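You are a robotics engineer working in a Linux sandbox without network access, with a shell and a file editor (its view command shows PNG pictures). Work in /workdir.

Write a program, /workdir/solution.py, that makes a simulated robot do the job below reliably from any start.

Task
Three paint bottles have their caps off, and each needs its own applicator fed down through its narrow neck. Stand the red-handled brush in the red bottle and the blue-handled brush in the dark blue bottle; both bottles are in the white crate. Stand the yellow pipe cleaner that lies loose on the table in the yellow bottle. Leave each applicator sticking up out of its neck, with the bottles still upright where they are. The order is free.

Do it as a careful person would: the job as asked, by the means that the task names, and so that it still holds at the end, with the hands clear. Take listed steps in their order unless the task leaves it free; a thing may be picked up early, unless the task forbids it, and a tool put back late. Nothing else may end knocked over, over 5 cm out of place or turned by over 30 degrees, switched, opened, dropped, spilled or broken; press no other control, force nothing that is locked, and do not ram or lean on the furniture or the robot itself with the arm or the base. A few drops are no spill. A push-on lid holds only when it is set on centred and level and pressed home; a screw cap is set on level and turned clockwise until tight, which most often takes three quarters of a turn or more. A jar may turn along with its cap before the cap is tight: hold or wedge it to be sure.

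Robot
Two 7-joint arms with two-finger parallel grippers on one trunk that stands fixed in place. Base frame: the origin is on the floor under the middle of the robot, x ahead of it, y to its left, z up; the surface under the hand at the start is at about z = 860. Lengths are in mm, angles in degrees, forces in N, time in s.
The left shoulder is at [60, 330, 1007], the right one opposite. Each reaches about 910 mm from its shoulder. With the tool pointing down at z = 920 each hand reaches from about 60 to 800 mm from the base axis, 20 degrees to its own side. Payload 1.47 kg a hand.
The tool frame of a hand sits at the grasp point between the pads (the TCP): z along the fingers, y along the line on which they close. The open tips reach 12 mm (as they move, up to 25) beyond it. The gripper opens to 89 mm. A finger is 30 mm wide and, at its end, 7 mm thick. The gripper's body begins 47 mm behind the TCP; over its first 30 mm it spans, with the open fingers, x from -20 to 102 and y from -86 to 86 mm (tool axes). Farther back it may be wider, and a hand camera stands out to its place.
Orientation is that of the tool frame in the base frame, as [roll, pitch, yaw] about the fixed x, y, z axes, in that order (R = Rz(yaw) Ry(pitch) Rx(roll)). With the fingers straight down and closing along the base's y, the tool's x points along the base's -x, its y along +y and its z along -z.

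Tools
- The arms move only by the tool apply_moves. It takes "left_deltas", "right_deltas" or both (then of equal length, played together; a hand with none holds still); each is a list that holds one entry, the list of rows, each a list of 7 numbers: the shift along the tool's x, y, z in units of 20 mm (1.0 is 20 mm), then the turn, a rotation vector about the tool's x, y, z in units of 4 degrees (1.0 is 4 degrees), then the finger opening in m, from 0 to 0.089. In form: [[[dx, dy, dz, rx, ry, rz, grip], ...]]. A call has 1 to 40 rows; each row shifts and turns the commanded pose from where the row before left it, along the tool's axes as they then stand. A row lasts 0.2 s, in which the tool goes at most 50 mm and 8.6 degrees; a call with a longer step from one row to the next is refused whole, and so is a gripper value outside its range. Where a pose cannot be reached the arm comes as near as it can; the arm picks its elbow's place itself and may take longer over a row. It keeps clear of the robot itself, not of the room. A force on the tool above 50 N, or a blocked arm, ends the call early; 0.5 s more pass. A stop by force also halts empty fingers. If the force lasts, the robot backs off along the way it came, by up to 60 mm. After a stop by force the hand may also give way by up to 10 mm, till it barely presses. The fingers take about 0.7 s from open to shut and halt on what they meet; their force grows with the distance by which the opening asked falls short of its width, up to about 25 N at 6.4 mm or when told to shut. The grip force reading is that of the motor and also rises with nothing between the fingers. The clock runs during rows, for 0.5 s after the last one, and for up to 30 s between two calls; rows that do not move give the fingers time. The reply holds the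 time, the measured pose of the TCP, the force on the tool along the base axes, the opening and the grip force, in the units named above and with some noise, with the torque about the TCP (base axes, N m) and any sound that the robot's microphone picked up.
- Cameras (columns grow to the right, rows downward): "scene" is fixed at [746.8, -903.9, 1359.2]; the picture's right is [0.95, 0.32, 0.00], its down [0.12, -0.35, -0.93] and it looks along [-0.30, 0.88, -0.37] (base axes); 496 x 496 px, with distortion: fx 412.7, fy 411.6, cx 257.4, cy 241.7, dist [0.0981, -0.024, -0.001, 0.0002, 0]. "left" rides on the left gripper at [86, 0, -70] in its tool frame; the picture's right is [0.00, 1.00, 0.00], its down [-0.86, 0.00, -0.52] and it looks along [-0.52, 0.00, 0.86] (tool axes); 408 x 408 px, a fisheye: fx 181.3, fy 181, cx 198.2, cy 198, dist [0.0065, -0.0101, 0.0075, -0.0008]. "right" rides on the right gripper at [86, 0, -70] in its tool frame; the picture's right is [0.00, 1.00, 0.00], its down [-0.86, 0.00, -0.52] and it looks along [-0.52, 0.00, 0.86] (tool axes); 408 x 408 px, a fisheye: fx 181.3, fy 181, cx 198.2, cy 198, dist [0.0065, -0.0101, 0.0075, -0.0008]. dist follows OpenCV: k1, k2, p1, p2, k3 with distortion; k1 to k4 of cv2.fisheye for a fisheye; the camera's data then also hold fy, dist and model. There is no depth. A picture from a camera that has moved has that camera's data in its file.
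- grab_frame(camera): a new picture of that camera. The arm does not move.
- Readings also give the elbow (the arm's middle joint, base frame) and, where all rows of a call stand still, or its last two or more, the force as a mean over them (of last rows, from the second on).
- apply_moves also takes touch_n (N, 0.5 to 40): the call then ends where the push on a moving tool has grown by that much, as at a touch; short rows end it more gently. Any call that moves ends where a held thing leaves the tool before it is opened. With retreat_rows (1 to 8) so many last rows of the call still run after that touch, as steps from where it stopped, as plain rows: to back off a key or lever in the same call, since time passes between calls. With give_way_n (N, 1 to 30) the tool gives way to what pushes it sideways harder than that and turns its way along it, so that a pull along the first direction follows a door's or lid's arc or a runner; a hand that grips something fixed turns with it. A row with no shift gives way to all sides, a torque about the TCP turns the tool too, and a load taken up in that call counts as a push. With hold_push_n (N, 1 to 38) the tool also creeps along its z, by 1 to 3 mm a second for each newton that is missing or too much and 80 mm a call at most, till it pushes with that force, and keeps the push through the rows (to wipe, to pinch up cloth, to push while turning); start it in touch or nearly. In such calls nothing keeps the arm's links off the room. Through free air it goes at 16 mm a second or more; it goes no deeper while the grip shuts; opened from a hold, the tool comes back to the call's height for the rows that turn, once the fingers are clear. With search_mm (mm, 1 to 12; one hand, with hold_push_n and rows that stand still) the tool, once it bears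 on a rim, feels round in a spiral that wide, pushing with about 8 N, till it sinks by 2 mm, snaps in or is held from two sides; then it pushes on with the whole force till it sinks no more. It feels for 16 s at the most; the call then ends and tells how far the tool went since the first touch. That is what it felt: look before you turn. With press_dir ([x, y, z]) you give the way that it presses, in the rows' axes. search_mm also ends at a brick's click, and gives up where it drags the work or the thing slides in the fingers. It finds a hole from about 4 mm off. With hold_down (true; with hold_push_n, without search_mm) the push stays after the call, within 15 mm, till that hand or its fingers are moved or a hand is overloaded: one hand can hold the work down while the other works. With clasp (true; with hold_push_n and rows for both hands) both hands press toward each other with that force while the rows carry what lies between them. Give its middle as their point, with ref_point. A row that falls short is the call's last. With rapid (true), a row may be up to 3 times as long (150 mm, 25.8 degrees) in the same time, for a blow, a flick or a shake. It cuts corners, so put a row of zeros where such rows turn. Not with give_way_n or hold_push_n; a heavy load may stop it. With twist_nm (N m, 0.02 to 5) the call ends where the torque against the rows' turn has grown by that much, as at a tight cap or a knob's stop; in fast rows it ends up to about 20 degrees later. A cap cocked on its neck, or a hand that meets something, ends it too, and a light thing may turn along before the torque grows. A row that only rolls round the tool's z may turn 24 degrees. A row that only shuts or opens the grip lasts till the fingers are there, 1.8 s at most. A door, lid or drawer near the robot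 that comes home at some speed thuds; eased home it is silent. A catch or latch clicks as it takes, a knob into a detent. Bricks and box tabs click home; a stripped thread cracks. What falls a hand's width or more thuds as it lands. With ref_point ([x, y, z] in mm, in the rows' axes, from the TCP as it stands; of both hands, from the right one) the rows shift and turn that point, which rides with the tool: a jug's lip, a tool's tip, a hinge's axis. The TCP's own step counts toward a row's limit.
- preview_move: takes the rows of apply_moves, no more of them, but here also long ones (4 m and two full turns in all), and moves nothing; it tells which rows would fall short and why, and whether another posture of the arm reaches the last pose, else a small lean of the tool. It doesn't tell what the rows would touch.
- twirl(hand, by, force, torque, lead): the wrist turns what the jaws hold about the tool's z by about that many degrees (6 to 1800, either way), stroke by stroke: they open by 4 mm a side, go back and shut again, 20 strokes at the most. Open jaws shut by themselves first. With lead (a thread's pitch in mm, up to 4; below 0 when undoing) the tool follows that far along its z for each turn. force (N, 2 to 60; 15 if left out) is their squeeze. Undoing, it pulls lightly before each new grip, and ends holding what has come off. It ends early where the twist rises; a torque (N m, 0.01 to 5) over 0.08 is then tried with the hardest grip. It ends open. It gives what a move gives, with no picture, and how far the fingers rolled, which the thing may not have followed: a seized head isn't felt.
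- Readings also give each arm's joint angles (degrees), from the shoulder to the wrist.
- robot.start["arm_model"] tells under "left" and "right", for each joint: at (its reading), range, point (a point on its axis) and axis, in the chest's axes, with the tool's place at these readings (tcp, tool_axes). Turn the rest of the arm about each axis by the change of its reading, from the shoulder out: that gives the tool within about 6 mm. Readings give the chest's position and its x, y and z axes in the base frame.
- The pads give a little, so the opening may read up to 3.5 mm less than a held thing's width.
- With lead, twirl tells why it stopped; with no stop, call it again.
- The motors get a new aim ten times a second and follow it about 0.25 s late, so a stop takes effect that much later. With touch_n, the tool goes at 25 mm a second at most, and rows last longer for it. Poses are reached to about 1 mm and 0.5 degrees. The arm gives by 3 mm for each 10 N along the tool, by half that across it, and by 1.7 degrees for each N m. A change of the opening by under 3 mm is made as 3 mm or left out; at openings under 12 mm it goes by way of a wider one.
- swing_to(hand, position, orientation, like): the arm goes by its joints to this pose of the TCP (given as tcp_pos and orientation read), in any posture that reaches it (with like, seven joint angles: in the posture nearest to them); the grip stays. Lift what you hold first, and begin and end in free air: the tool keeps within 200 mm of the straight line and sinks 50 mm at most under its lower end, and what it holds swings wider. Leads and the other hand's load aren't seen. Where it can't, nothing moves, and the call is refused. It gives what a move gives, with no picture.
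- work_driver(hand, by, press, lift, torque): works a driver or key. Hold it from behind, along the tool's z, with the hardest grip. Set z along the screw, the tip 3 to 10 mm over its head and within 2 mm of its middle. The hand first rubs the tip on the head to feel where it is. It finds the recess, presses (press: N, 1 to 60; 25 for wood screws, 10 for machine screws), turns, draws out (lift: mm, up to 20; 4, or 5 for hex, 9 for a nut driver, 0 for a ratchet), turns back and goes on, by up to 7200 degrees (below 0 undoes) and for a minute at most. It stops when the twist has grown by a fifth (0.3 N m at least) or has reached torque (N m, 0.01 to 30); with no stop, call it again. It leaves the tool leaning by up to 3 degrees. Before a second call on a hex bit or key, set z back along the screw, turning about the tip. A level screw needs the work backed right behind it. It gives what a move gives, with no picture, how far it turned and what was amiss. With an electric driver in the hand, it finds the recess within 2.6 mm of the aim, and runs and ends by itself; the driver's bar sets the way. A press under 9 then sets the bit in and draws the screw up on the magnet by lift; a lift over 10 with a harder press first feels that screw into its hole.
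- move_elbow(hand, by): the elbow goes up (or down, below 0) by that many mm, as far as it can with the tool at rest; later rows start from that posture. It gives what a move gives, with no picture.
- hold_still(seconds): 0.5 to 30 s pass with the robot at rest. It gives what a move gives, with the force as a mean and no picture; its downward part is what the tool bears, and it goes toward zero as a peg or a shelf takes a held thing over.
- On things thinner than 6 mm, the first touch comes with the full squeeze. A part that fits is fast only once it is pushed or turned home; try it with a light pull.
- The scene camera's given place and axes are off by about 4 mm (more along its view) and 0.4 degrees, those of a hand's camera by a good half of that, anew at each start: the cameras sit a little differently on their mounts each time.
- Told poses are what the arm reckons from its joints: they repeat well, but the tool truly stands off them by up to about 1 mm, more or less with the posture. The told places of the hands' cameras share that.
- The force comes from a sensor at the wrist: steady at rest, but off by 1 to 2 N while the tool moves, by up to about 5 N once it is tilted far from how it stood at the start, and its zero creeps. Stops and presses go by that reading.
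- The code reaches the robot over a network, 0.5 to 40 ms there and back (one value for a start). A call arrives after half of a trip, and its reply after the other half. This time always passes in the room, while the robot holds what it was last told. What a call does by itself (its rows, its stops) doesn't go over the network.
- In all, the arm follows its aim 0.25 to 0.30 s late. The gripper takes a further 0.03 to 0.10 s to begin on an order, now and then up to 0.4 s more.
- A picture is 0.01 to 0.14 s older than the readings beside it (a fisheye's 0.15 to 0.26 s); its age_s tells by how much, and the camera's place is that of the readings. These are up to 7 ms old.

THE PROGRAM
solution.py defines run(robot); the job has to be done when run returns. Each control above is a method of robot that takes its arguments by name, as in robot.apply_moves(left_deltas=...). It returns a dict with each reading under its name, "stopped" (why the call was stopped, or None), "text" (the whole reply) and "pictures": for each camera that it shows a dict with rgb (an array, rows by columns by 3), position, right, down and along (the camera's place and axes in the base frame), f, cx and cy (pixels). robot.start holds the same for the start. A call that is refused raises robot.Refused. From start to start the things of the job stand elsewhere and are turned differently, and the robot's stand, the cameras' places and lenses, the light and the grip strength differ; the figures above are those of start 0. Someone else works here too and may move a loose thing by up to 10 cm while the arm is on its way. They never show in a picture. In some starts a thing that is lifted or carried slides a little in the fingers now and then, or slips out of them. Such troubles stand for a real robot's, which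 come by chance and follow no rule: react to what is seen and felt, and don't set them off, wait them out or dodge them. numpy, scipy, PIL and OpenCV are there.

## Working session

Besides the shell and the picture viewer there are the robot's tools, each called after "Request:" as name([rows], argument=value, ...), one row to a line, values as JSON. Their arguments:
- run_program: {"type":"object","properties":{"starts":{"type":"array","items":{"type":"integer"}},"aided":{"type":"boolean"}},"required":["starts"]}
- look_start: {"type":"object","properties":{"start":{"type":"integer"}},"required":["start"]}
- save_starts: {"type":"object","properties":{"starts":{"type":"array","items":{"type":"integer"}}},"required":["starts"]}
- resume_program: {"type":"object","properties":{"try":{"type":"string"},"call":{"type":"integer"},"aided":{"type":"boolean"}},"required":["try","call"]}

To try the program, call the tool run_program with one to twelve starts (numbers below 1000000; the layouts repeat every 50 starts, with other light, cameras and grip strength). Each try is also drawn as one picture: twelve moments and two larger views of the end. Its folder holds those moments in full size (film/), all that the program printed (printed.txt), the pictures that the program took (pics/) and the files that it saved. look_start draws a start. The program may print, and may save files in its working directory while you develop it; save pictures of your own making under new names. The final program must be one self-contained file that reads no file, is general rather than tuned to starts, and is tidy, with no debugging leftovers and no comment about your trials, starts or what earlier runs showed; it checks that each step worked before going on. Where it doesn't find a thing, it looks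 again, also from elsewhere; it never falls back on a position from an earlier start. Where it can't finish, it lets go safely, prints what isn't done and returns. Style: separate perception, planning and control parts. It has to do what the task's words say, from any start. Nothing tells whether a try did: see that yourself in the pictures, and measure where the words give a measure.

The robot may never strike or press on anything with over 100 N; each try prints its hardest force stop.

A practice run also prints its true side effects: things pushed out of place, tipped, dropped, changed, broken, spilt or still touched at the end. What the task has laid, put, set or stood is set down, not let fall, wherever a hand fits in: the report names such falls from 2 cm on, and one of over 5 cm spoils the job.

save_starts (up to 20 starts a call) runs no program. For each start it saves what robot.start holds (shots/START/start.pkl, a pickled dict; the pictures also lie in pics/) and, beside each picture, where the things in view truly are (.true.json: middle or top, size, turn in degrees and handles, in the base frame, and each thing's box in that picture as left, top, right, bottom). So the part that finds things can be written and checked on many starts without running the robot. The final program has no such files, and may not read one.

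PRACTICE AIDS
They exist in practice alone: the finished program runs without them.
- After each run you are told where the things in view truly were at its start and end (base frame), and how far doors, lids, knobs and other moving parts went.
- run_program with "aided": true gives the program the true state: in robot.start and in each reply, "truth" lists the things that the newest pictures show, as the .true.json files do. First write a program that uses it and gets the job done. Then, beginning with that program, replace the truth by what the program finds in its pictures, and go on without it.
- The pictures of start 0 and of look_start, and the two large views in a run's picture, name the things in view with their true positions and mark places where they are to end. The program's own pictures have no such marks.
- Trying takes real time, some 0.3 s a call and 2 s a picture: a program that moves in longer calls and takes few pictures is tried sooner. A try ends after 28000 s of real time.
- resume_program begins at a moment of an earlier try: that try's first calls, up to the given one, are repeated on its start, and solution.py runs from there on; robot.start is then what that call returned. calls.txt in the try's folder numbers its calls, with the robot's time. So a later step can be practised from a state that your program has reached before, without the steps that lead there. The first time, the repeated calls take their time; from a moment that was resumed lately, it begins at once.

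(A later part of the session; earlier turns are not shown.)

```bash
cd /workdir && cat build.sh && wc -l src/*.py dev/*.py && cat src/a_geometry.py
```

```text
#!/bin/sh
cd /workdir
if [ "$1" = final ]; then cat src/*.py > solution.py; else cat src/*.py dev/hook.py > solution.py; fi
  198 src/a_geometry.py
  366 src/b_perception.py
  423 src/c_planning.py
  119 src/d_control.py
  397 src/e_job.py
  109 dev/aided_job.py
   81 dev/base.py
   30 dev/exp_hold.py
   73 dev/fake.py
   17 dev/grid.py
   12 dev/held_maps.py
   33 dev/hook.py
   34 dev/lib.py
   24 dev/mounts.py
   17 dev/pics.py
   14 dev/show.py
 1947 total
"""Stands two brushes and a pipe cleaner in their paint bottles.

Each applicator is pinched off the table by the right hand and handed over in
the air.  The left hand takes it by its upper end and feeds it down the neck,
while the camera of the right hand checks how it sits in the fingers.

Lengths are in mm, angles in degrees, poses are 4 x 4 matrices in the base frame.
"""
from dataclasses import dataclass, replace
from itertools import islice, product

import cv2
import numpy as np
from scipy import ndimage
from scipy.spatial.transform import Rotation

TABLE = 860.0
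UP = np.array([0.0, 0.0, 1.0])

CAMERA_PLACE = np.array([86.0, 0.0, -70.0])  # in the tool frame
CAMERA_AXES = np.array([[0.0, -0.8559, -0.5171], [1.0, 0.0, 0.0], [0.0, -0.5171, 0.8559]])
FINGER_REACH = 25.0  # of the nearly shut finger tips beyond the TCP

BOTTLE_HEIGHT = 146.0
BOTTLE_DEPTH = 143.0  # from the rim to the floor inside
BOTTLE_RADIUS = 26.0
NECK_RADIUS = 10.5


class Setback(Exception):
    """A step did not work out; the text tells what was seen or felt."""


# ============================================================== geometry

def unit(vector):
    vector = np.asarray(vector, float)
    return vector / np.linalg.norm(vector, axis=-1, keepdims=True)


def heading(angle):
    return np.array([np.cos(np.radians(angle)), np.sin(np.radians(angle)), 0.0])


def azimuth(vector):
    return np.degrees(np.arctan2(vector[1], vector[0]))


def angle_between(a, b):
    return np.degrees(np.arccos(np.clip(unit(a) @ unit(b), -1, 1)))


def turn(axis, angle):
    return Rotation.from_rotvec(unit(axis) * np.radians(angle)).as_matrix()


def across(vector, axis):
    """The unit vector along the part of `vector` that is square to `axis`."""
    axis = unit(axis)
    return unit(vector - axis * np.dot(vector, axis))


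def make_pose(point, axes):
    pose = np.eye(4)
    pose[:3, :3], pose[:3, 3] = axes, point
    return pose


def pointing(point, z, x):
    """The pose at `point` with this z axis and its x axis as near to `x` as can be."""
    z, x = unit(z), across(np.asarray(x, float), z)
    return make_pose(point, np.column_stack([x, np.cross(z, x), z]))


def reaching(point, direction, dip):
    """The tool pose that points `dip` below the horizontal, its camera on the upper side."""
    ahead = heading(direction)
    sin, cos = np.sin(np.radians(dip)), np.cos(np.radians(dip))
    return pointing(point, cos * ahead - sin * UP, sin * ahead + cos * UP)


def roll_pitch_yaw(pose):
    axes = pose[:3, :3]
    yaw = azimuth(axes[:, 0])
    rest = turn(UP, -yaw) @ axes
    return [*np.degrees([np.arctan2(-rest[1, 2], rest[1, 1]), np.arctan2(-rest[2, 0], rest[0, 0])]).tolist(), float(yaw)]


def with_camera_at(eye, pose):
    """The pose with the same axes that has its camera at `eye`."""
    return make_pose(eye - pose[:3, :3] @ CAMERA_PLACE, pose[:3, :3])


def shifted(pose, by):
    return make_pose(pose[:3, 3] + by, pose[:3, :3])


def backed_off(pose, by):
    return shifted(pose, -by * pose[:3, 2])


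def transform(pose, points):
    return np.asarray(points) @ pose[:3, :3].T + pose[:3, 3]


def gap(a, b):
    """Distance and angle between two poses."""
    angle = Rotation.from_matrix(a[:3, :3].T @ b[:3, :3]).magnitude()
    return np.linalg.norm(a[:3, 3] - b[:3, 3]), np.degrees(angle)


def between(a, b, step, step_angle=8.0):
    """Evenly spaced poses after `a` up to `b`."""
    distance, angle = gap(a, b)
    count = int(max(1, np.ceil(distance / step), np.ceil(angle / step_angle)))
    spin = Rotation.from_matrix(a[:3, :3].T @ b[:3, :3]).as_rotvec()
    return [make_pose(a[:3, 3] + share * (b[:3, 3] - a[:3, 3]),
                      a[:3, :3] @ Rotation.from_rotvec(share * spin).as_matrix())
            for share in np.arange(1, count + 1) / count]


def balls(points, radius):
    """Spheres, as rows of x, y, z and radius."""
    points = np.reshape(points, (-1, 3))
    return np.column_stack([points, np.broadcast_to(radius, len(points))])


@dataclass(frozen=True)
class Kind:
    """An applicator.  Places along it count from the end that goes into the paint."""
    name: str
    colour: str
    length: float  # of the straight part
    profile: tuple  # places and the radii there
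    dyed_from: float  # where the colour begins
    pinch_at: tuple  # best, lowest and highest place for the hand that picks it up
    hold_at: float  # place for the hand that feeds it in
    hold_depth: float  # how far beyond that hand's TCP it is gripped
    hook: tuple = None  # how far the bent upper end goes on, and how far to the side

    def radius(self, places):
        return np.interp(places, *self.profile)


BRUSH_PROFILE = ((0, 12, 29, 59, 90, 150, 225), (0.8, 2.8, 2.8, 3.3, 4.5, 3.7, 1.3))
BLUE_BRUSH = Kind("blue brush", "blue", 225.0, BRUSH_PROFILE, 59.0, (105.0, 65.0, 145.0), 190.0, 8.0)
RED_BRUSH = replace(BLUE_BRUSH, name="red brush", colour="red")
PIPE_CLEANER = Kind("pipe cleaner", "yellow", 151.0, ((0, 151), (2.7, 2.7)), 0.0,
                    (67.0, 17.0, 102.0), 147.5, 15.0, hook=(11.5, 17.0))


@dataclass(frozen=True)
class Stick:
    """An applicator at some place."""
    kind: Kind
    tip: np.ndarray
    axis: np.ndarray  # from the tip to the upper end
    bend: np.ndarray  # square to the axis: the side to which a hook points

    def at(self, places):
        return self.tip + np.multiply.outer(places, self.axis)

    def place_of(self, point):
        return float((point - self.tip) @ self.axis)

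    def moved(self, pose):
        return Stick(self.kind, transform(pose, self.tip), pose[:3, :3] @ self.axis, pose[:3, :3] @ self.bend)

    def flipped(self):
        return replace(self, tip=self.at(self.kind.length), axis=-self.axis)

    def slid(self, by):
        return replace(self, tip=self.at(by))

    def offset_from(self, other):
        """How far the farther end lies from that of `other`."""
        ends = [0.0, self.kind.length]
        return np.linalg.norm(self.at(ends) - other.at(ends), axis=1).max()

    def hook_points(self, shares):
        onward, aside = self.kind.hook
        return self.at(self.kind.length) + np.outer(shares, onward * self.axis + aside * self.bend)

    def balls(self):
        places = np.linspace(0, self.kind.length, 30)
        shaft = balls(self.at(places), self.kind.radius(places))
        return np.vstack([shaft, balls(self.hook_points([0.3, 0.6, 1.0]), 2.7)]) if self.kind.hook else shaft


def distance_to_axis(stick, point):
    return np.linalg.norm(point - stick.at(stick.place_of(point)))


def bottle_balls(neck):
    """Spheres that fill the upright bottle whose rim is centred at `neck`."""
    depths = np.arange(38.0, BOTTLE_HEIGHT, 10.0)
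    return np.vstack([balls(neck - np.outer(depths, UP), BOTTLE_RADIUS + 1),
                      balls([neck - 5 * UP + 7 * heading(a) for a in range(0, 360, 60)], 6.0)])
```

```bash
cd /workdir && cat src/b_perception.py
```

```text
# ============================================================== perception

# Edges of one finger and of the gripper's body, from point to point in the tool frame,
# as the hand's own camera sees them with the jaws wide open.
HAND_OUTLINE = np.reshape([
    [16.2, -52.8, -25.6, 15.8, -53.0, -6.8], [16.8, -51.4, -4.0, 16.7, -51.4, 8.4],
    [16.5, -51.5, 10.3, 16.5, -47.2, 10.7], [13.2, -44.4, 11.0, -8.3, -44.7, 11.5],
    [-12.5, -44.3, 9.0, -13.7, -44.8, -19.7], [25.8, -34.2, -46.7, 20.5, -45.4, -47.2],
    [28.2, -45.4, -54.6, 28.0, -46.9, -64.2]], (-1, 2, 3))

# A colour shows by the lesser of two weighted sums of red, green and blue.
STICK_DYES = {"red": ((1, -1, 0), (1, 0, -1)), "blue": ((-1, 0, 1), (0, -2, 2)), "yellow": ((-1, 2, -1), (1, 0, -1))}
BOTTLE_DYES = {"red": ((1, -1, 0), (1, 0, -1)), "blue": ((-2, 0, 2), (-2, 2, 0)), "yellow": ((0, 1, -1), (1, 0, -1))}


class View:
    """A picture of a hand's fisheye camera, with the camera's place."""

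    def __init__(self, picture, tool, opening, mount_error):
        self.rgb = picture["rgb"]
        self.tool = tool
        self.eye = np.array(picture["position"], float) + tool[:3, :3] @ mount_error
        self.axes = np.column_stack([picture["right"], picture["down"], picture["along"]])
        self.focal = np.array([picture["f"], picture["fy"]])
        self.centre = np.array([picture["cx"], picture["cy"]])
        self.lens = np.r_[np.array(picture["dist"])[::-1], 1.0]
        self.room = np.where(self.room_mask(opening)[..., None], self.rgb, np.nan).astype(np.float32)

    def project(self, local):
        radius = np.hypot(local[..., 0], local[..., 1]) + 1e-9
        angle = np.arctan2(radius, local[..., 2]).clip(max=1.4)
        scale = angle * np.polyval(self.lens, angle ** 2) / radius
        return local[..., :2] * scale[..., None] * self.focal + self.centre

    def pixels(self, points):
        return self.project((np.asarray(points) - self.eye) @ self.axes)

    def room_mask(self, opening):
        """The pixels that show neither the hand itself nor the black corners."""
        mask = np.zeros(self.rgb.shape[:2], np.uint8)
        cv2.circle(mask, (mask.shape[1] // 2, mask.shape[0] // 2), int(0.47 * mask.shape[0]), 1, -1)
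        mask[int(self.pixels(transform(self.tool, [26.0, 38.0, -44.0]))[1]):] = 0
        inner, tip = opening / 2, FINGER_REACH - 13.5 * (opening / 89) ** 2
        for side, (near, far, end) in product((1, -1), ((-0.5, 10, tip + 1), (8, 45, tip - 34))):
            corners = list(product((-16, 17), (side * (inner + near), side * (inner + far)), (-50, end)))
            outline = cv2.convexHull(self.pixels(transform(self.tool, corners)).round().astype(np.int32))
            cv2.fillConvexPoly(mask, outline, 0)
        return mask > 0

    def colours(self, points):
        """What the picture shows at a grid of points; NaN where they are out of sight."""
        return cv2.remap(self.room, self.pixels(points).astype(np.float32), None, cv2.INTER_LINEAR,
                         borderValue=(np.nan,) * 3)


def blur(image, sigma):
    return cv2.GaussianBlur(np.asarray(image, np.float32), (0, 0), sigma)


def soft(values, half):
    """Squeezes values into -1 to 1; `half` goes to one half."""
    return values / (np.abs(values) + half)


def average(layers, weights=None):
    """The weighted mean of maps, leaving out where one has no value; NaN where none has."""
    layers = np.asarray(layers)
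    weights = np.isfinite(layers) * (1.0 if weights is None else np.asarray(weights))
    total = weights.sum(axis=0)
    return (np.nan_to_num(layers) * weights).sum(axis=0) / np.where(total > 0, total, np.nan)


def dye(colours, sums):
    """How strongly colours tend to a hue, whatever their brightness."""
    return (colours @ np.float32(sums).T).min(axis=-1) / (colours.sum(axis=-1) + 40)


def grid(frame, reach_x, reach_y, step):
    """Points on the x-y plane of a frame, around its origin."""
    xs, ys = (np.arange(-(reach // step), reach // step + 1) * step for reach in (reach_x, reach_y))
    return frame[:3, 3] + xs[None, :, None] * frame[:3, 0] + ys[:, None, None] * frame[:3, 1]


def level(x, y, z):
    return make_pose([x, y, z], np.eye(3))


def find_mount_error(view):
    """How far a camera sits from its told place, by where it sees the open hand."""
    edges = np.concatenate([HAND_OUTLINE, HAND_OUTLINE[:, ::-1] * [1, -1, 1]])
    points = np.linspace(edges[:, 0], edges[:, 1], 8).reshape(-1, 3)

    def pixels(places):
        return view.project((places - CAMERA_PLACE) @ CAMERA_AXES)

    along = unit(pixels(points + 0.01 * np.tile(edges[:, 1] - edges[:, 0], (8, 1))) - pixels(points))
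    slopes = np.gradient(blur(np.log(view.rgb.mean(axis=2) + 20), 0.9))
    error = np.zeros(3)
    for span, count in ((9.0, 19), (1.0, 7), (0.3, 7)):
        trials = error + np.array(list(product(np.linspace(-span, span, count), repeat=3)))
        where = pixels(points - trials[:, None])[..., ::-1].transpose(2, 0, 1)
        down, right = (ndimage.map_coordinates(slope, where, order=1) for slope in slopes)
        error = trials[np.tanh(4 * (right * along[:, 1] - down * along[:, 0])).mean(axis=1).argmax()]
    return error


# -------------------------------------------------------------- applicators

def ridges(image, step):
    """How far each cell stands out from both its flanks, above and below it in the map."""
    known = np.isfinite(image)
    smooth = blur(np.nan_to_num(image), 1.3 / step) / blur(known, 1.3 / step).clip(1e-3)
    smooth[~known] = np.nan
    flank = int(round(7.5 / step))
    return smooth - np.fmax(np.roll(smooth, flank, axis=0), np.roll(smooth, -flank, axis=0))


@dataclass(frozen=True)
class Match:
    """A fitted stick.  The score is above zero where the pictures speak for it."""
    score: float
    stick: Stick


def best_of(matches):
    return max(matches, key=lambda match: match.score)


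def match_stick(kind, cues_at, frame, reach, angles, step):
    """The best fit of a stick on the x-y plane of `frame`.

    The stick's middle lies within `reach` (along x, along y) of the origin and its axis at one of
    the `angles` from x.  `cues_at` turns a grid of points into a list of (map, half, first place):
    the stick may show in that map as a ridge of height `half` or more, and from that place up it should.
    What is out of sight counts neither for nor against a fit.
    """
    guard, doubt = 16.0, 0.3
    half_length = kind.length / 2 + guard
    sin = np.abs(np.sin(np.radians(angles))).max()
    cues = cues_at(grid(frame, reach[0] + half_length, reach[1] + half_length * sin + 12, step))
    middle = np.array(cues[0][0].shape[::-1]) // 2
    places = np.arange(-(half_length // step), half_length // step + 1) * step + kind.length / 2
    inside = (places >= 0) & (places <= kind.length)
    matches = []
    for angle in angles:
        spin = turn(UP, angle)[:2, :2]
        free = (np.abs(spin) @ reach // step).astype(int)
        edge = (np.array([half_length, 12]) // step).astype(int)
        to_map = np.column_stack([spin, middle - spin @ (free + edge)])
        score = 0
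        for image, half, first in cues:
            turned = cv2.warpAffine(np.float32(image), to_map, 2 * (free + edge) + 1, borderValue=np.nan,
                                    flags=cv2.INTER_LINEAR | cv2.WARP_INVERSE_MAP)
            evidence = np.nan_to_num(soft(ridges(turned, step), half).clip(0) - doubt)
            score += cv2.filter2D(evidence.clip(min=0), -1, np.where(inside, 1.0, -1.0)[None])
            score += cv2.filter2D(evidence.clip(max=0), -1, 1.0 * (inside & (places >= first))[None])
        score = score[edge[1]:-edge[1], edge[0]:-edge[0]] / (len(cues) * inside.sum())
        cell = np.array(np.unravel_index(score.argmax(), score.shape))
        axis = frame[:3, :3] @ heading(angle)
        centre = transform(frame, [*spin @ (cell[::-1] - free) * step, 0])
        matches.append(Match(float(score.max()), Stick(kind, centre - kind.length / 2 * axis, axis, -frame[:3, 2])))
    return best_of(matches)


def frame_of(stick, normal):
    """The frame at the stick's middle with x along it and z along `normal`."""
    return pointing(stick.at(stick.kind.length / 2), normal, stick.axis)


def search_stick(guess, cues_at, normal, reach, swing):
    """A coarse search within `reach` and `swing` degrees of a guess, and then a fine one."""
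    match = match_stick(guess.kind, cues_at, frame_of(guess, normal), reach, np.arange(-swing, swing + 1, 2.5), 1.5)
    match = match_stick(guess.kind, cues_at, frame_of(match.stick, normal), (8, 4), np.arange(-2, 2.1, 0.25), 0.5)
    return Match(match.score, replace(match.stick, bend=across(guess.bend, match.stick.axis)))


def dye_seen(kind, sightings, points):
    """The stick's colour at a grid of points.  A sighting is a view and the pose of the points' frame in it."""
    return average([dye(view.colours(transform(pose, points)), STICK_DYES[kind.colour]).clip(0) for view, pose in sightings])


def fit_hook(stick, sightings):
    """The stick, slid along its axis and turned about it so that its tip and its hook are best seen."""
    slides, turns, near_tip = np.arange(-16, 16.1, 0.5), np.arange(-180, 180, 5.0), np.arange(1.0, 9.0)
    bends = np.array([turn(stick.axis, angle) @ stick.bend for angle in turns])
    hooks = np.vstack([replace(stick, bend=bend).hook_points(np.linspace(0.25, 0.95, 8)) for bend in bends])

    def evidence(sighting, points):
        seen = dye_seen(stick.kind, [sighting], points + np.outer(slides, stick.axis)[:, None])
        return np.nan_to_num(soft(seen, 0.1) - 0.45)

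    scores = 0.01 * np.cos(np.radians(turns))
    for view, pose in sightings:
        aside = unit(np.cross(stick.axis, transform(np.linalg.inv(pose), view.eye) - stick.tip))
        telling = np.minimum(np.abs(bends @ aside) / 0.4, 1)  # a hook in line with its shaft tells little
        hook = evidence((view, pose), hooks).reshape(len(slides), len(turns), -1).mean(axis=2)
        tip = (evidence((view, pose), stick.at(near_tip)) - evidence((view, pose), stick.at(-near_tip))).mean(axis=1)
        scores = scores + (np.minimum(hook, hook * telling) + 0.5 * tip[:, None]) / len(sightings)
    slide, angle = np.unravel_index(scores.argmax(), scores.shape)
    return Match(scores.max(), replace(stick.slid(slides[slide]), bend=bends[angle]))


def right_way_round(stick, sightings):
    """The stick or its flipped self: the hook is at the upper end, the bare ferrule near the lower."""
    if stick.kind.hook:
        kept, flipped = fit_hook(stick, sightings), fit_hook(stick.flipped(), sightings)
        return flipped.stick if flipped.score > kept.score + 0.03 else kept.stick
    ferrule = np.linspace(0.55, 0.9, 10) * stick.kind.dyed_from
    kept, flipped = np.nan_to_num(dye_seen(stick.kind, sightings, np.array([stick.at(ferrule), stick.flipped().at(ferrule)])))
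    return stick.flipped() if flipped.mean() < kept.mean() - 0.03 else stick


def table_cues(kind, views, bare_end=True):
    """A lying stick shows by its colour; the bare end of a brush shows by its contrast alone."""
    def cues_at(points):
        colours = [view.colours(points) for view in views]
        cues = [(average([dye(seen, STICK_DYES[kind.colour]) for seen in colours]), 0.04, kind.dyed_from)]
        if kind.dyed_from and bare_end:
            size = int(10 / np.linalg.norm(points[0, 1] - points[0, 0])) * 2 + 1
            usual = [cv2.medianBlur(np.nan_to_num(seen, nan=90).astype(np.uint8), size) for seen in colours]
            odd = [np.abs(np.log((seen + 20) / (plain + 20.0))).mean(axis=2) for seen, plain in zip(colours, usual)]
            cues.append((average(odd), 0.1, 0.0))
        return cues
    return cues_at


def find_lying(kind, views, centre, reach):
    """The applicator that lies anywhere within `reach` (along x, along y) of `centre`, or None."""
    frame = level(*centre[:2], TABLE + kind.radius(kind.length / 2))
    rough = match_stick(kind, table_cues(kind, views, bare_end=False), frame, reach, np.arange(0, 180, 3.0), 2.5)
    match = best_of(search_stick(way, table_cues(kind, views), UP, (kind.dyed_from + 12, 6), 2.5)
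                    for way in (rough.stick, rough.stick.flipped()))
    if min(rough.score, match.score) < 0.07:
        return None
    return right_way_round(match.stick, [(view, np.eye(4)) for view in views])


def confirm_lying(stick, view):
    """The stick's exact line, if it still lies about where it was, or None."""
    match = search_stick(stick, table_cues(stick.kind, [view]), UP, (8, 8), 5)
    return match.stick.slid(match.stick.place_of(stick.tip)) if match.score > 0.05 else None


def change(view, other, points):
    """How much two pictures from one place differ at a grid of points, exposure aside."""
    gain = np.nanmedian((view.room + 5) / (other.room + 5), axis=(0, 1))
    return np.abs(np.log((view.colours(points) + 14) / (other.colours(points) * gain + 14))).mean(axis=2)


def find_held(load, sightings, backdrops, slide=35.0):
    """How a stick sits in the fingers, in the tool frame, or None.

    Each sighting is a view and the pose of the holding tool; its backdrop is a view from the same
    place with the tool elsewhere.  Flat pads keep the stick in the tool's x-z plane.
    """
    def cues_at(points):
        hidden = np.where((np.abs(points[..., 0]) < 24) & (points[..., 2] < FINGER_REACH + 8), np.nan, 0)
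        changes = [change(view, backdrop, transform(tool, points)) for (view, tool), backdrop in zip(sightings, backdrops)]
        return ([(seen + hidden, 0.15, 0.0) for seen in changes]
                + [(dye_seen(load.kind, sightings, points) + hidden, 0.06, load.kind.dyed_from)])

    normal = np.array([0.0, 1.0, 0.0])
    guess = replace(load, tip=load.tip * [1, 0, 1], axis=across(load.axis, normal))
    match = search_stick(guess, cues_at, normal, (slide, 45), 35)
    return match.stick if match.score > 0.05 else None


def is_standing(kind, neck, view, backdrop):
    """Whether something of the stick's colour has come to stick up out of the neck."""
    height = min(kind.length + (kind.hook[0] if kind.hook else 0) - BOTTLE_DEPTH, 60.0)
    points = grid(pointing(neck + (height / 2 + 3) * UP, (view.eye - neck) * [1, 1, 0], UP), height / 2 - 3, 28, 1.0)
    gained = dye(view.colours(points), STICK_DYES[kind.colour]) - dye(backdrop.colours(points), STICK_DYES[kind.colour])
    evidence = soft(np.nan_to_num(change(view, backdrop, points)), 0.2) + soft(np.nan_to_num(gained), 0.08)
    return (evidence.max(axis=0) - np.median(evidence, axis=0)).mean() > 0.45


# -------------------------------------------------------------- bottles

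def ring(radius, width, step):
    """A ring-shaped kernel that sums to one, and the outward directions in it."""
    offsets = np.arange(-((radius + 2 * width) // step), (radius + 2 * width) // step + 1) * step
    x, y = np.meshgrid(offsets, offsets)
    distance = np.hypot(x, y) + 1e-6
    kernel = np.exp(-0.5 * ((distance - radius) / width) ** 2)
    return kernel / kernel.sum(), x / distance, y / distance


def neck_scores(colour, views, frame, reach, step):
    """For each cell of a level grid, how much it looks like a dark hole over coloured shoulders."""
    points = grid(frame, reach[0] + 36, reach[1] + 36, step)
    rim, outward_x, outward_y = ring(NECK_RADIUS, max(0.7, 0.6 * step), step)
    shoulders, surround = ring(19.5, 2.5, step)[0], ring(34.0, 2.5, step)[0]
    holes, dyes, weights = [], [], []
    for view in views:
        seen = view.colours(points)
        slope_y, slope_x = np.nan_to_num(np.gradient(blur(np.log(seen.max(axis=2) + 12), 0.7 / step), step))
        size = np.hypot(slope_x, slope_y) + 0.1
        holes.append(cv2.filter2D(slope_x / size, -1, rim * outward_x) + cv2.filter2D(slope_y / size, -1, rim * outward_y))
        hue = soft(np.nan_to_num(dye(view.colours(points - 24 * UP), BOTTLE_DYES[colour])), 0.15).clip(0)
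        dyes.append(cv2.filter2D(hue, -1, shoulders) - 0.4 * cv2.filter2D(hue, -1, surround))
        in_sight = cv2.filter2D(np.isfinite(seen[..., 0]).astype(np.float32), -1, shoulders) > 0.85
        weights.append(in_sight * unit(view.eye - points)[..., 2].clip(0) ** 4)
    trust = np.minimum(np.sum(weights, axis=0) / 0.4, 1)
    scores = trust * np.sqrt(np.nan_to_num(average(holes, weights).clip(0) * average(dyes, weights).clip(0)))
    edge = int(36 // step)
    return scores[edge:-edge, edge:-edge], points[edge:-edge, edge:-edge]


def match_neck(colour, views, centre, reach, lifts, step):
    """The likeliest centre of the rim near `centre`, and its score; the bottle stands `lifts` above the table."""
    found = []
    for lift in lifts:
        scores, points = neck_scores(colour, views, level(*centre[:2], TABLE + BOTTLE_HEIGHT + lift), reach, step)
        found.append((points.reshape(-1, 3)[scores.argmax()], float(scores.max())))
    return max(found, key=lambda fit: fit[1])


def find_neck(colour, views, centre, reach):
    """The open bottle of this colour within `reach` of `centre`, roughly, or None."""
    neck, score = match_neck(colour, views, centre, reach, (1, 8), 1.5)
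    return neck if score > 0.2 else None


def confirm_neck(colour, views, neck):
    """The exact centre of the rim, from views close above it, or None."""
    found, score = match_neck(colour, views, neck, (14, 14), np.arange(0, 15, 2.0), 0.5)
    return found if score > 0.3 else None


def is_in_place(colour, views, neck):
    """Whether views from the side show the bottle about where it was measured."""
    return match_neck(colour, views, neck, (12, 12), [neck[2] - TABLE - BOTTLE_HEIGHT], 1.0)[1] > 0.2


# -------------------------------------------------------------- other things

def find_clutter(views, centre, reach):
    """Points on edges that stand above the table: where all views agree on a pattern."""
    step, heights = 2.0, np.arange(0.0, 150.0, 5.0)
    table = grid(level(*centre[:2], TABLE), *reach, step)
    agreement = []
    for height in heights:
        patterns = []
        for view in views:
            shade = np.log(view.colours(table + height * UP) + 20)
            detail = shade - blur(shade, 2.0)
            patterns.append(detail / np.sqrt(cv2.blur(np.nan_to_num(detail ** 2).mean(axis=2), (7, 7)) + 0.0012)[..., None])
        count = np.isfinite(patterns).all(axis=3).sum(axis=0)
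        patterns = np.nan_to_num(patterns)
        shared = (patterns.sum(axis=0) ** 2 - (patterns ** 2).sum(axis=0)).mean(axis=2)
        agreement.append(cv2.blur(np.float32(shared / np.maximum(count * (count - 1), 12)), (7, 7)))
    agreement = np.array(agreement)
    height = heights[agreement.argmax(axis=0)]
    raised = (agreement.max(axis=0) > 0.6) & (agreement.max(axis=0) > agreement[:3].max(axis=0) + 0.3) & (height > 15)
    raised = ndimage.binary_opening(raised, np.ones((2, 2)))
    return (table + height[..., None] * UP)[raised]


def columns(points, necks):
    """Spheres that fill the room under the points, leaving out the known bottles."""
    for neck in necks:
        points = points[np.linalg.norm(points[:, :2] - neck[:2], axis=1) > BOTTLE_RADIUS + 12]
    cells = {(x, y, z) for x, y, top in np.round((points - TABLE * UP) / 8) for z in np.arange(top, 0, -1)}
    return balls(8 * np.reshape(sorted(cells), (-1, 3)) + TABLE * UP, 6.0)
```

```bash
cd /workdir && cat src/c_planning.py
```

```text
# ============================================================== planning

POLE = balls([[-85.0, 0.0, z] for z in range(760, 1700, 30)], 35.0)
SKYLINE = TABLE + 170.0  # hands and loads travel above this height
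PINCH_OPENING = 24.0
CARRY_HEIGHT = TABLE + 225.0  # of the TCP above a lying applicator
STATION = np.array([430.0, 0.0])  # where an applicator changes hands
HOLD_OPENING = 36.0
HOLD_ANGLE = 60.0  # between the feeding tool and the applicator
HOVER = 50.0  # of the tip over the neck
SIDESTEP = 26.0  # of a held applicator between the two pictures that measure it


def hand_boxes(opening):
    """Boxes around a hand in its tool frame: their centres and half sizes."""
    spans = np.array([  # least x, most x, half width, least z, most z
        [-15, 15, opening / 2 + 11, -15, FINGER_REACH],  # fingers
        [-14, 14, opening / 2 + 26, -35, -15],  # knuckles
        [-14, 14, opening / 3 + 56, -85, -35],  # linkage
        [-26, 31, 52, -100, -45],  # body
        [-37, 37, 48, -155, -100],
        [-38, 38, 45, -300, -155],  # flange
        [-57, -25, 19, -119, -82],  # box on the back
        [75, 109, 17, -98, -60],  # camera
        [30, 80, 6, -130, -85]], float)  # camera stalk
    low = np.column_stack([spans[:, 0], -spans[:, 2], spans[:, 3]])
    high = np.column_stack([spans[:, 1], spans[:, 2], spans[:, 4]])
    return (low + high) / 2, (high - low) / 2


def hand_bottom(pose, opening):
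    """The height of the hand's lowest corner."""
    centres, halves = hand_boxes(opening)
    return (transform(pose, centres)[:, 2] - halves @ np.abs(pose[2, :3])).min()


def hand_clearance(pose, opening, obstacles):
    """The least distance from the hand to any of the spheres."""
    local = (obstacles[:, :3] - pose[:3, 3]) @ pose[:3, :3]
    near = np.linalg.norm(local + [0, 0, 120], axis=1) < 320
    centres, halves = hand_boxes(opening)
    outside = np.abs(local[near, None] - centres) - halves
    distance = np.linalg.norm(np.maximum(outside, 0), axis=2) + np.minimum(outside.max(axis=2), 0)
    return (distance - obstacles[near, 3:]).min(initial=100.0)


def ball_clearance(spheres, obstacles):
    squares = ((spheres[:, :3] ** 2).sum(1)[:, None] + (obstacles[:, :3] ** 2).sum(1)
               - 2 * spheres[:, :3] @ obstacles[:, :3].T)
    distance = np.sqrt(np.maximum(squares, 0)) - spheres[:, 3:] - obstacles[:, 3]
    return distance.min(initial=100.0)


class Chain:
    """The kinematics and the shape of one arm."""

    STRAIGHT_ELBOW = 23.0
    LEVER = 200.0  # weighs turns against shifts

    def __init__(self, start, side):
        model = start["arm_model"][side]
        chest = make_pose(start["chest position"], np.transpose(start["chest axes"]))
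        self.zero = np.array(model["at"])
        self.low, self.high = np.array(model["range"], float).T
        self.points = transform(chest, model["point"])
        self.axes = unit(model["axis"]) @ chest[:3, :3].T
        self.tool = chest @ pointing(model["tcp"], model["tool_axes"][2], model["tool_axes"][0])
        self.crosses = np.array([np.cross(np.eye(3), axis) for axis in self.axes])
        self.shoulder = self.points[1]
        self.low[3] = self.STRAIGHT_ELBOW + 8

    def forward(self, joints):
        """Tool poses, joint points and joint axes for rows of joint angles."""
        angles = np.radians(np.atleast_2d(joints) - self.zero)[..., None, None]
        turns = np.eye(3) + np.sin(angles) * self.crosses + (1 - np.cos(angles)) * (self.crosses @ self.crosses)
        links = np.tile(np.eye(4), (len(angles), 7, 1, 1))
        links[..., :3, :3] = turns
        links[..., :3, 3] = self.points - np.einsum("njab,jb->nja", turns, self.points)
        for joint in range(1, 7):
            links[:, joint] = links[:, joint - 1] @ links[:, joint]
        points = np.einsum("njab,jb->nja", links[..., :3, :3], self.points) + links[..., :3, 3]
        axes = np.einsum("njab,jb->nja", links[..., :3, :3], self.axes)
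        return links[:, 6] @ self.tool, points, axes

    def solve(self, goal, joints, steps, tidy=0):
        """Damped least squares toward `goal`; the first `tidy` steps also raise the elbow."""
        joints = np.array(np.atleast_2d(joints), float)
        for step in range(steps + 1):
            tools, points, axes = self.forward(joints)
            spin = Rotation.from_matrix(goal[:3, :3] @ tools[:, :3, :3].transpose(0, 2, 1)).as_rotvec()
            error = np.hstack([goal[:3, 3] - tools[:, :3, 3], self.LEVER * spin])
            miss = np.linalg.norm(error, axis=1)
            if step == steps or (step >= tidy and miss.max() < 0.3):
                return joints, miss
            moves = np.concatenate([np.cross(axes, tools[:, None, :3, 3] - points), self.LEVER * axes], axis=2)
            inverse = moves @ np.linalg.inv(moves.transpose(0, 2, 1) @ moves + 60 * np.eye(6))
            error *= np.minimum(1, 90 / np.maximum(miss, 1e-9))[:, None]
            change = np.zeros_like(joints)
            if step < tidy:
                change = np.radians(np.clip(joints, self.low + 30, self.high - 30) - joints) * 0.3
                change[:, 2] -= 0.3 * np.radians(joints[:, 2])
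                error -= np.einsum("nja,nj->na", moves, change)
            change += np.einsum("nja,na->nj", inverse, error)
            change *= np.minimum(1, 0.5 / np.abs(change).max(axis=1, keepdims=True).clip(1e-9))
            joints = np.clip(joints + np.degrees(change), self.low, self.high)

    def slack(self, joints):
        """How far the joints are from the nearest end of their ranges."""
        return np.minimum(joints - self.low, self.high - joints).min(axis=-1)

    def awkwardness(self, joints):
        """Grows as the elbow leaves its place on top, the arm twists and joints near their limits."""
        _, points, _ = self.forward(joints)
        line = unit(points[:, 5] - self.shoulder)
        elbow = points[:, 3] - self.shoulder
        elbow = unit(elbow - line * (elbow * line).sum(1, keepdims=True))
        outward = unit(np.cross(UP, line))
        swivel = np.degrees(np.arcsin(np.abs((elbow * outward).sum(1))))
        swivel = np.where(elbow[:, 2] < -0.2, 180 - swivel, swivel)
        twist = 0.5 * np.maximum(np.abs(joints[:, 2]) - 60, 0) + 0.2 * np.abs(joints[:, 4])
        return 0.5 * swivel + twist + 2 * np.maximum(25 - self.slack(joints), 0)

    def postures(self, goal, now):
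        """Distinct joint angles that reach `goal`, each with a cost, the best first."""
        base = self.axes[0, 2] * (azimuth(goal[:3, 3] - 200 * goal[:3, 2] - self.shoulder))
        seeds = [now] + [[base, -10, 0, 110, roll, pitch, spin]
                         for (roll, pitch), spin in product(((0, 70), (-90, 60), (90, 60), (0, -30)), (-110, 0, 110))]
        joints, miss = self.solve(goal, seeds, 45, tidy=30)
        joints = joints[(miss < 1) & (self.slack(joints) > 3)]
        if not len(joints):
            return []
        costs = self.awkwardness(joints) + 0.06 * np.abs(joints - now).sum(axis=1)
        found = []
        for index in np.argsort(costs):
            if all(np.abs(joints[index] - other).max() > 15 for _, other in found):
                found.append((costs[index], joints[index]))
        return found

    def track(self, joints, poses):
        """The joint angles along a path of poses, or None where the arm cannot follow it."""
        path = []
        for pose in poses:
            (joints,), (miss,) = self.solve(pose, joints, 8)
            if miss > 1 or self.slack(joints) < 2:
                return None
            path.append(joints)

    def swings_wide(self, first, last):
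        """Whether the tool strays far from the straight line between two postures."""
        points = self.forward(np.linspace(first, last, 15))[0][:, :3, 3]
        strays = np.linalg.norm(points - np.linspace(points[0], points[-1], 15), axis=1).max()
        return strays > 150 or points[:, 2].min() < min(points[0, 2], points[-1, 2]) - 35

    def link_balls(self, joints):
        """Spheres around the arm from the upper arm to the wrist."""
        (tool,), (points,), (axes,) = self.forward(joints)
        elbow, wrist = points[3], points[5]
        knee = wrist + axes[4] * ((elbow - wrist) @ axes[4])
        head = tool[:3, 3] + tool[:3, 2] * ((wrist - tool[:3, 3]) @ tool[:3, 2])
        return np.vstack([balls(np.linspace(self.shoulder, points[2], 6), 70.0),
                          balls([elbow, knee], 66.0),
                          balls(np.linspace(knee, wrist, 9)[1:-1], 58.0),
                          balls([wrist + offset * axes[5] for offset in (-45, 0, 45)], 47.0),
                          balls([(wrist + head) / 2], 46.0)])

    def body_balls(self, joints):
        """Spheres around the whole arm with its hand, as the other arm has to see it."""
        (tool,), _, _ = self.forward(joints)
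        hand = np.array([[0, 0, 5, 28], [0, 0, -25, 34], [0, 35, -65, 36], [0, -35, -65, 36], [0, 0, -100, 58],
                         [0, 0, -150, 48], [0, 0, -200, 45], [0, 0, -255, 45], [92, 0, -80, 24]], float)
        column = balls(self.shoulder - np.outer(np.arange(0, 260, 30), UP), 55.0)
        return np.vstack([self.link_balls(joints), column, balls(transform(tool, hand[:, :3]), hand[:, 3])])


@dataclass(frozen=True)
class Plan:
    """Where an arm is to go.  The label tells what it is to do from there."""
    cost: float
    pose: np.ndarray
    joints: np.ndarray
    label: object


@dataclass
class Freedom:
    """What one arm may do just now."""
    chain: Chain
    joints: np.ndarray
    obstacles: np.ndarray
    opening: float
    load: Stick = None  # in the tool frame

    def beside(self, *spheres):
        return replace(self, obstacles=np.vstack([self.obstacles, *spheres]))

    def clearance(self, path, at_work=False):
        """The least room around the arm along a joint path.

        At work the hand may go down among the things, and its load is meant to meet them.
        """
        least = 100.0
        for joints, tool in zip(np.atleast_2d(path), self.chain.forward(path)[0]):
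            spheres = self.chain.link_balls(joints)
            if self.load and not at_work:
                spheres = np.vstack([spheres, self.load.moved(tool).balls()])
            least = min(least, ball_clearance(spheres, self.obstacles), hand_clearance(tool, self.opening, self.obstacles))
            if not at_work:
                outer = spheres[np.linalg.norm(spheres[:, :3] - self.chain.shoulder, axis=1) > 200]
                least = min(least, hand_bottom(tool, self.opening) - SKYLINE, (outer[:, 2] - outer[:, 3]).min() - SKYLINE)
        return least

    def posture(self, pose, then=(), margin=15.0):
        """Cost and angles of the best clear posture for `pose` from which the work `then` is clear too."""
        if min(hand_clearance(p, self.opening, self.obstacles) for p in (pose, *then)) < margin:
            return None
        options = []
        for cost, joints in self.chain.postures(pose, self.joints)[:3]:
            path = self.chain.track(joints, (pose, *then))
            room = -1 if path is None else min(self.clearance(path, at_work=True), self.clearance(path[0]))
            if room >= margin:
                strain = max(12 - self.chain.slack(path).min(), 0) + 0.15 * np.abs(np.diff(path, axis=0)).sum()
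                options.append((cost + strain + max(30 - room, 0), joints))
        return min(options, key=lambda option: option[0], default=None)

    def plans(self, candidates, margin=15.0):
        """Yields a plan for each (penalty, pose, work after it, label) that can be done, the best first."""
        waiting = []
        for penalty, pose, then, label in sorted(candidates, key=lambda candidate: candidate[0]):
            while waiting and waiting[0].cost < penalty + 15:
                yield waiting.pop(0)
            if found := self.posture(pose, then, margin):
                waiting.append(Plan(penalty + found[0], pose, found[1], label))
                waiting.sort(key=lambda plan: plan.cost)
        yield from waiting

    def swing_is_clear(self, first, last, margin):
        return self.clearance(np.linspace(first, last, int(np.abs(last - first).max() / 4) + 2)) >= margin

    def route(self, goal):
        """Postures to swing through, ending with `goal`, or None."""
        now = self.joints
        margin = min(20.0, self.clearance([now, goal]) - 3)
        if self.swing_is_clear(now, goal, margin):
            return [goal]
        first, middle, last = self.chain.forward([now, (now + goal) / 2, goal])[0]
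        inward = unit((self.chain.shoulder - middle[:3, 3]) * [1, 1, 0])
        outward = np.array([0.0, np.sign(self.chain.shoulder[1]), 0.0])
        for lift, pull, spread in ((0, 0, 0), (60, 0, 0), (60, 100, 0), (0, 0, 120), (120, 0, 0), (60, 0, 200),
                                   (120, 150, 0), (200, 80, 0), (150, 0, 300)):
            detour = lift * UP + pull * inward + spread * outward
            (via,), _ = self.chain.solve(shifted(middle, detour), (now + goal) / 2, 12)
            (leave,), _ = self.chain.solve(shifted(first, detour), now, 12)
            (enter,), _ = self.chain.solve(shifted(last, detour), goal, 12)
            for stops in ([via, goal], [leave, goal], [enter, goal], [leave, via, enter, goal]):
                if all(self.swing_is_clear(a, b, margin) for a, b in zip([now] + stops, stops)):
                    return stops
        return None


# -------------------------------------------------------------- looking

def plan_look(freedom, targets, eyes, dips):
    """Plans to see the targets from one of the (penalty, camera place), a little above the picture's middle."""
    candidates = []
    for (penalty, eye), dip, swerve in product(eyes, dips, (0, 25, -25, 50, -50, 80, -80)):
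        pose = reaching(eye, azimuth(eye - freedom.chain.shoulder) + swerve, dip)
        sights = unit(np.atleast_2d(targets) - eye)
        x, y, z = sights.mean(axis=0) @ pose[:3, :3]
        for roll in (0.0, 0.6 * np.degrees(np.arctan2(-y, np.hypot(x, z)))):
            axes = pose[:3, :3] @ turn(UP, roll)
            right, down, along = (sights @ axes @ CAMERA_AXES).T
            aside, above = np.degrees(np.arctan2([right, -down], along))
            off = np.hypot(aside, above - 12).max()
            if off < 40 and above.min() > -16:
                cost = penalty + 0.15 * abs(swerve) + 0.02 * off ** 2 + 0.1 * abs(roll)
                candidates.append((cost, with_camera_at(eye, make_pose(eye, axes)), (), None))
    return freedom.plans(candidates, margin=18.0)


def plan_side_view(freedom, tool, foot, top):
    """Plans to see an upright stick from `foot` to `top`, across the plane of the fingers that hold it."""
    angles = (45, 65, 90, 110, 125, 140, -45, -65, -90, -110, -125, -140)
    eyes = [(0.6 * abs(abs(angle) - 90) + 0.15 * (distance - 150) + 0.1 * lift,
             top + lift * UP + distance * heading(azimuth(tool[:3, 2]) + angle))
            for angle, distance, lift in product(angles, (150, 190, 230), (25, 60))]
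    return plan_look(freedom, [foot, top], eyes, (5, 15, 28))


# -------------------------------------------------------------- picking up and laying down

def pinch_pose(stick, place, camera_side):
    """The tool pose, straight down with the finger tips on the table, around a lying stick."""
    point = stick.at(place)
    return pointing([point[0], point[1], TABLE + FINGER_REACH], -UP, camera_side * stick.axis)


def rising(pose):
    return shifted(pose, max(CARRY_HEIGHT - pose[2, 3], 0.0) * UP)


def plan_pinch(freedom, stick, places, margin):
    """Plans that end above a clear pinch; the label is the pinching pose."""
    candidates = []
    for place, side in product(places, (1, -1)):
        pose = pinch_pose(stick, place, side)
        way_down = between(rising(pose), pose, 25)
        room = min(hand_clearance(p, freedom.opening, freedom.obstacles) for p in way_down)
        if room >= margin:
            penalty = 0.4 * abs(place - stick.kind.pinch_at[0]) + 3 * max(22 - room, 0)
            candidates.append((penalty, rising(pose), way_down, pose))
    return freedom.plans(candidates, margin)


def holding_pose(load, tip, axis, ahead):
    """The tool pose that puts `load` at `tip` along `axis`, the fingers pointing toward `ahead`."""
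    return pointing(tip, axis, ahead) @ np.linalg.inv(pointing(load.tip, load.axis, UP))


def plan_lay_down(freedom):
    """Plans that end above a free spot for the load; the label is the pose in which it lies there."""
    load, candidates = freedom.load, []
    for x, y, direction in product((330, 380, 430), (-120, -60, 0, 60, 120), range(0, 360, 45)):
        pose = holding_pose(load, [x, y, 0] - load.kind.length / 2 * heading(direction), heading(direction), -UP)
        spheres = load.moved(pose).balls()
        bottom = min(hand_bottom(pose, freedom.opening), (spheres[:, 2] - spheres[:, 3]).min())
        pose = shifted(pose, (TABLE - bottom) * UP)
        room = ball_clearance(load.moved(pose).balls(), freedom.obstacles)
        if room > 25:
            above = shifted(pose, 200 * UP)
            candidates.append((100 - room + 0.1 * np.hypot(x - 380, y), above, between(above, pose, 40), pose))
    return freedom.plans(candidates)


# -------------------------------------------------------------- handing over

def station_pose(load, direction):
    """The pose in which the picking hand holds its load upright, tip down, for the other hand."""
    pose = holding_pose(load, [*STATION, SKYLINE + 35], UP, heading(direction))
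    return shifted(pose, max(SKYLINE + 30 - hand_bottom(pose, 0.0), 0.0) * UP)


def hold_pose(stick, direction):
    """The pose in which the feeding hand, coming toward `direction`, grips the upper end."""
    ahead = across(heading(direction), stick.axis)
    z = np.sin(np.radians(HOLD_ANGLE)) * ahead - np.cos(np.radians(HOLD_ANGLE)) * stick.axis
    return pointing(stick.at(stick.kind.hold_at) - stick.kind.hold_depth * z, z, stick.axis)


def taking_direction(stick, giving_pose):
    """From where to take a stick: a hook must lie flat between the pads, or they twist it loose."""
    giving = azimuth(giving_pose[:3, 2])
    if not stick.kind.hook:
        return giving - 125.0
    return giving - 65.0 - (giving - 65.0 - azimuth(stick.bend)) % 180


def plan_take(freedom, stick, giving_pose):
    """Plans from which to close in on the offered stick; the label is the direction in which to do so."""
    candidates = []
    for swerve in (0, 10, -10):
        direction = taking_direction(stick, giving_pose) + swerve
        pose = hold_pose(stick, direction)
        ready = backed_off(pose, 70)
        candidates.append((2.0 * abs(swerve), ready, between(ready, pose, 35), direction))
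    apart = np.linalg.norm(freedom.obstacles[:, :3] - giving_pose[:3, 3], axis=1) > 40
    return replace(freedom, obstacles=freedom.obstacles[apart], opening=HOLD_OPENING).plans(candidates, margin=5.0)


def plan_offer(giver, taker):
    """Plans to hold the load at the station in a way that suits both arms."""
    pose = station_pose(giver.load, 0.0)
    half_way = -taking_direction(giver.load.moved(pose), pose) / 2
    candidates = []
    for bias in (0, 15, -15, 30, -30):
        pose = station_pose(giver.load, half_way + bias)
        found = giver.posture(pose)
        takes = plan_take(taker.beside(giver.chain.body_balls(found[1])), giver.load.moved(pose), pose) if found else ()
        candidates += [(take.cost + 0.3 * abs(bias), pose, (), None) for take in islice(takes, 1)]
    return giver.plans(candidates)


# -------------------------------------------------------------- feeding

@dataclass(frozen=True)
class Feed:
    """The way into a neck: the fingers point toward `direction`, the stick leans back by `lean`."""
    neck: np.ndarray
    direction: float
    lean: float

    def pose(self, load, depth):
        """The tool pose with the tip `depth` down the neck; the lean fades so that it misses the wall."""
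        lean = min(np.radians(self.lean), np.arctan2(10.0, max(depth, 1.0)))
        axis = np.cos(lean) * UP - np.sin(lean) * heading(self.direction)
        return holding_pose(load, self.neck - depth * axis, axis, heading(self.direction))

    def path(self, load, first, last, step):
        depths = np.linspace(first, last, int(np.ceil(abs(last - first) / step)) + 2)[1:]
        return [self.pose(load, depth) for depth in depths]

    def way_in(self, load, step):
        return [self.pose(load, -HOVER)] + self.path(load, -HOVER, min(deepest_feed(load), BOTTLE_DEPTH), step)

    def waiting_pose(self, load):
        return shifted(self.pose(load, -HOVER), -SIDESTEP * heading(self.direction))


def deepest_feed(load):
    """How deep the tip can go with the fingers still clear of the rim."""
    corners = np.array([[x, 0, FINGER_REACH] for x in (-15, 15)])
    return ((corners - load.tip) @ load.axis).min() - 1.0


def plan_feed(freedom, neck):
    """Plans that end with the load waiting over this neck; the label is the feed."""
    load, candidates = freedom.load, []
    for swerve, lean in product((0, 15, -15, 35, -35, 60, -60), (0, 6, 12, 18)):
        feed = Feed(neck, azimuth(neck - freedom.chain.shoulder) + swerve, lean)
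        candidates.append((0.4 * abs(swerve) + 0.7 * lean, feed.waiting_pose(load), feed.way_in(load, 25), feed))
    return freedom.plans(candidates, margin=6.0)
```

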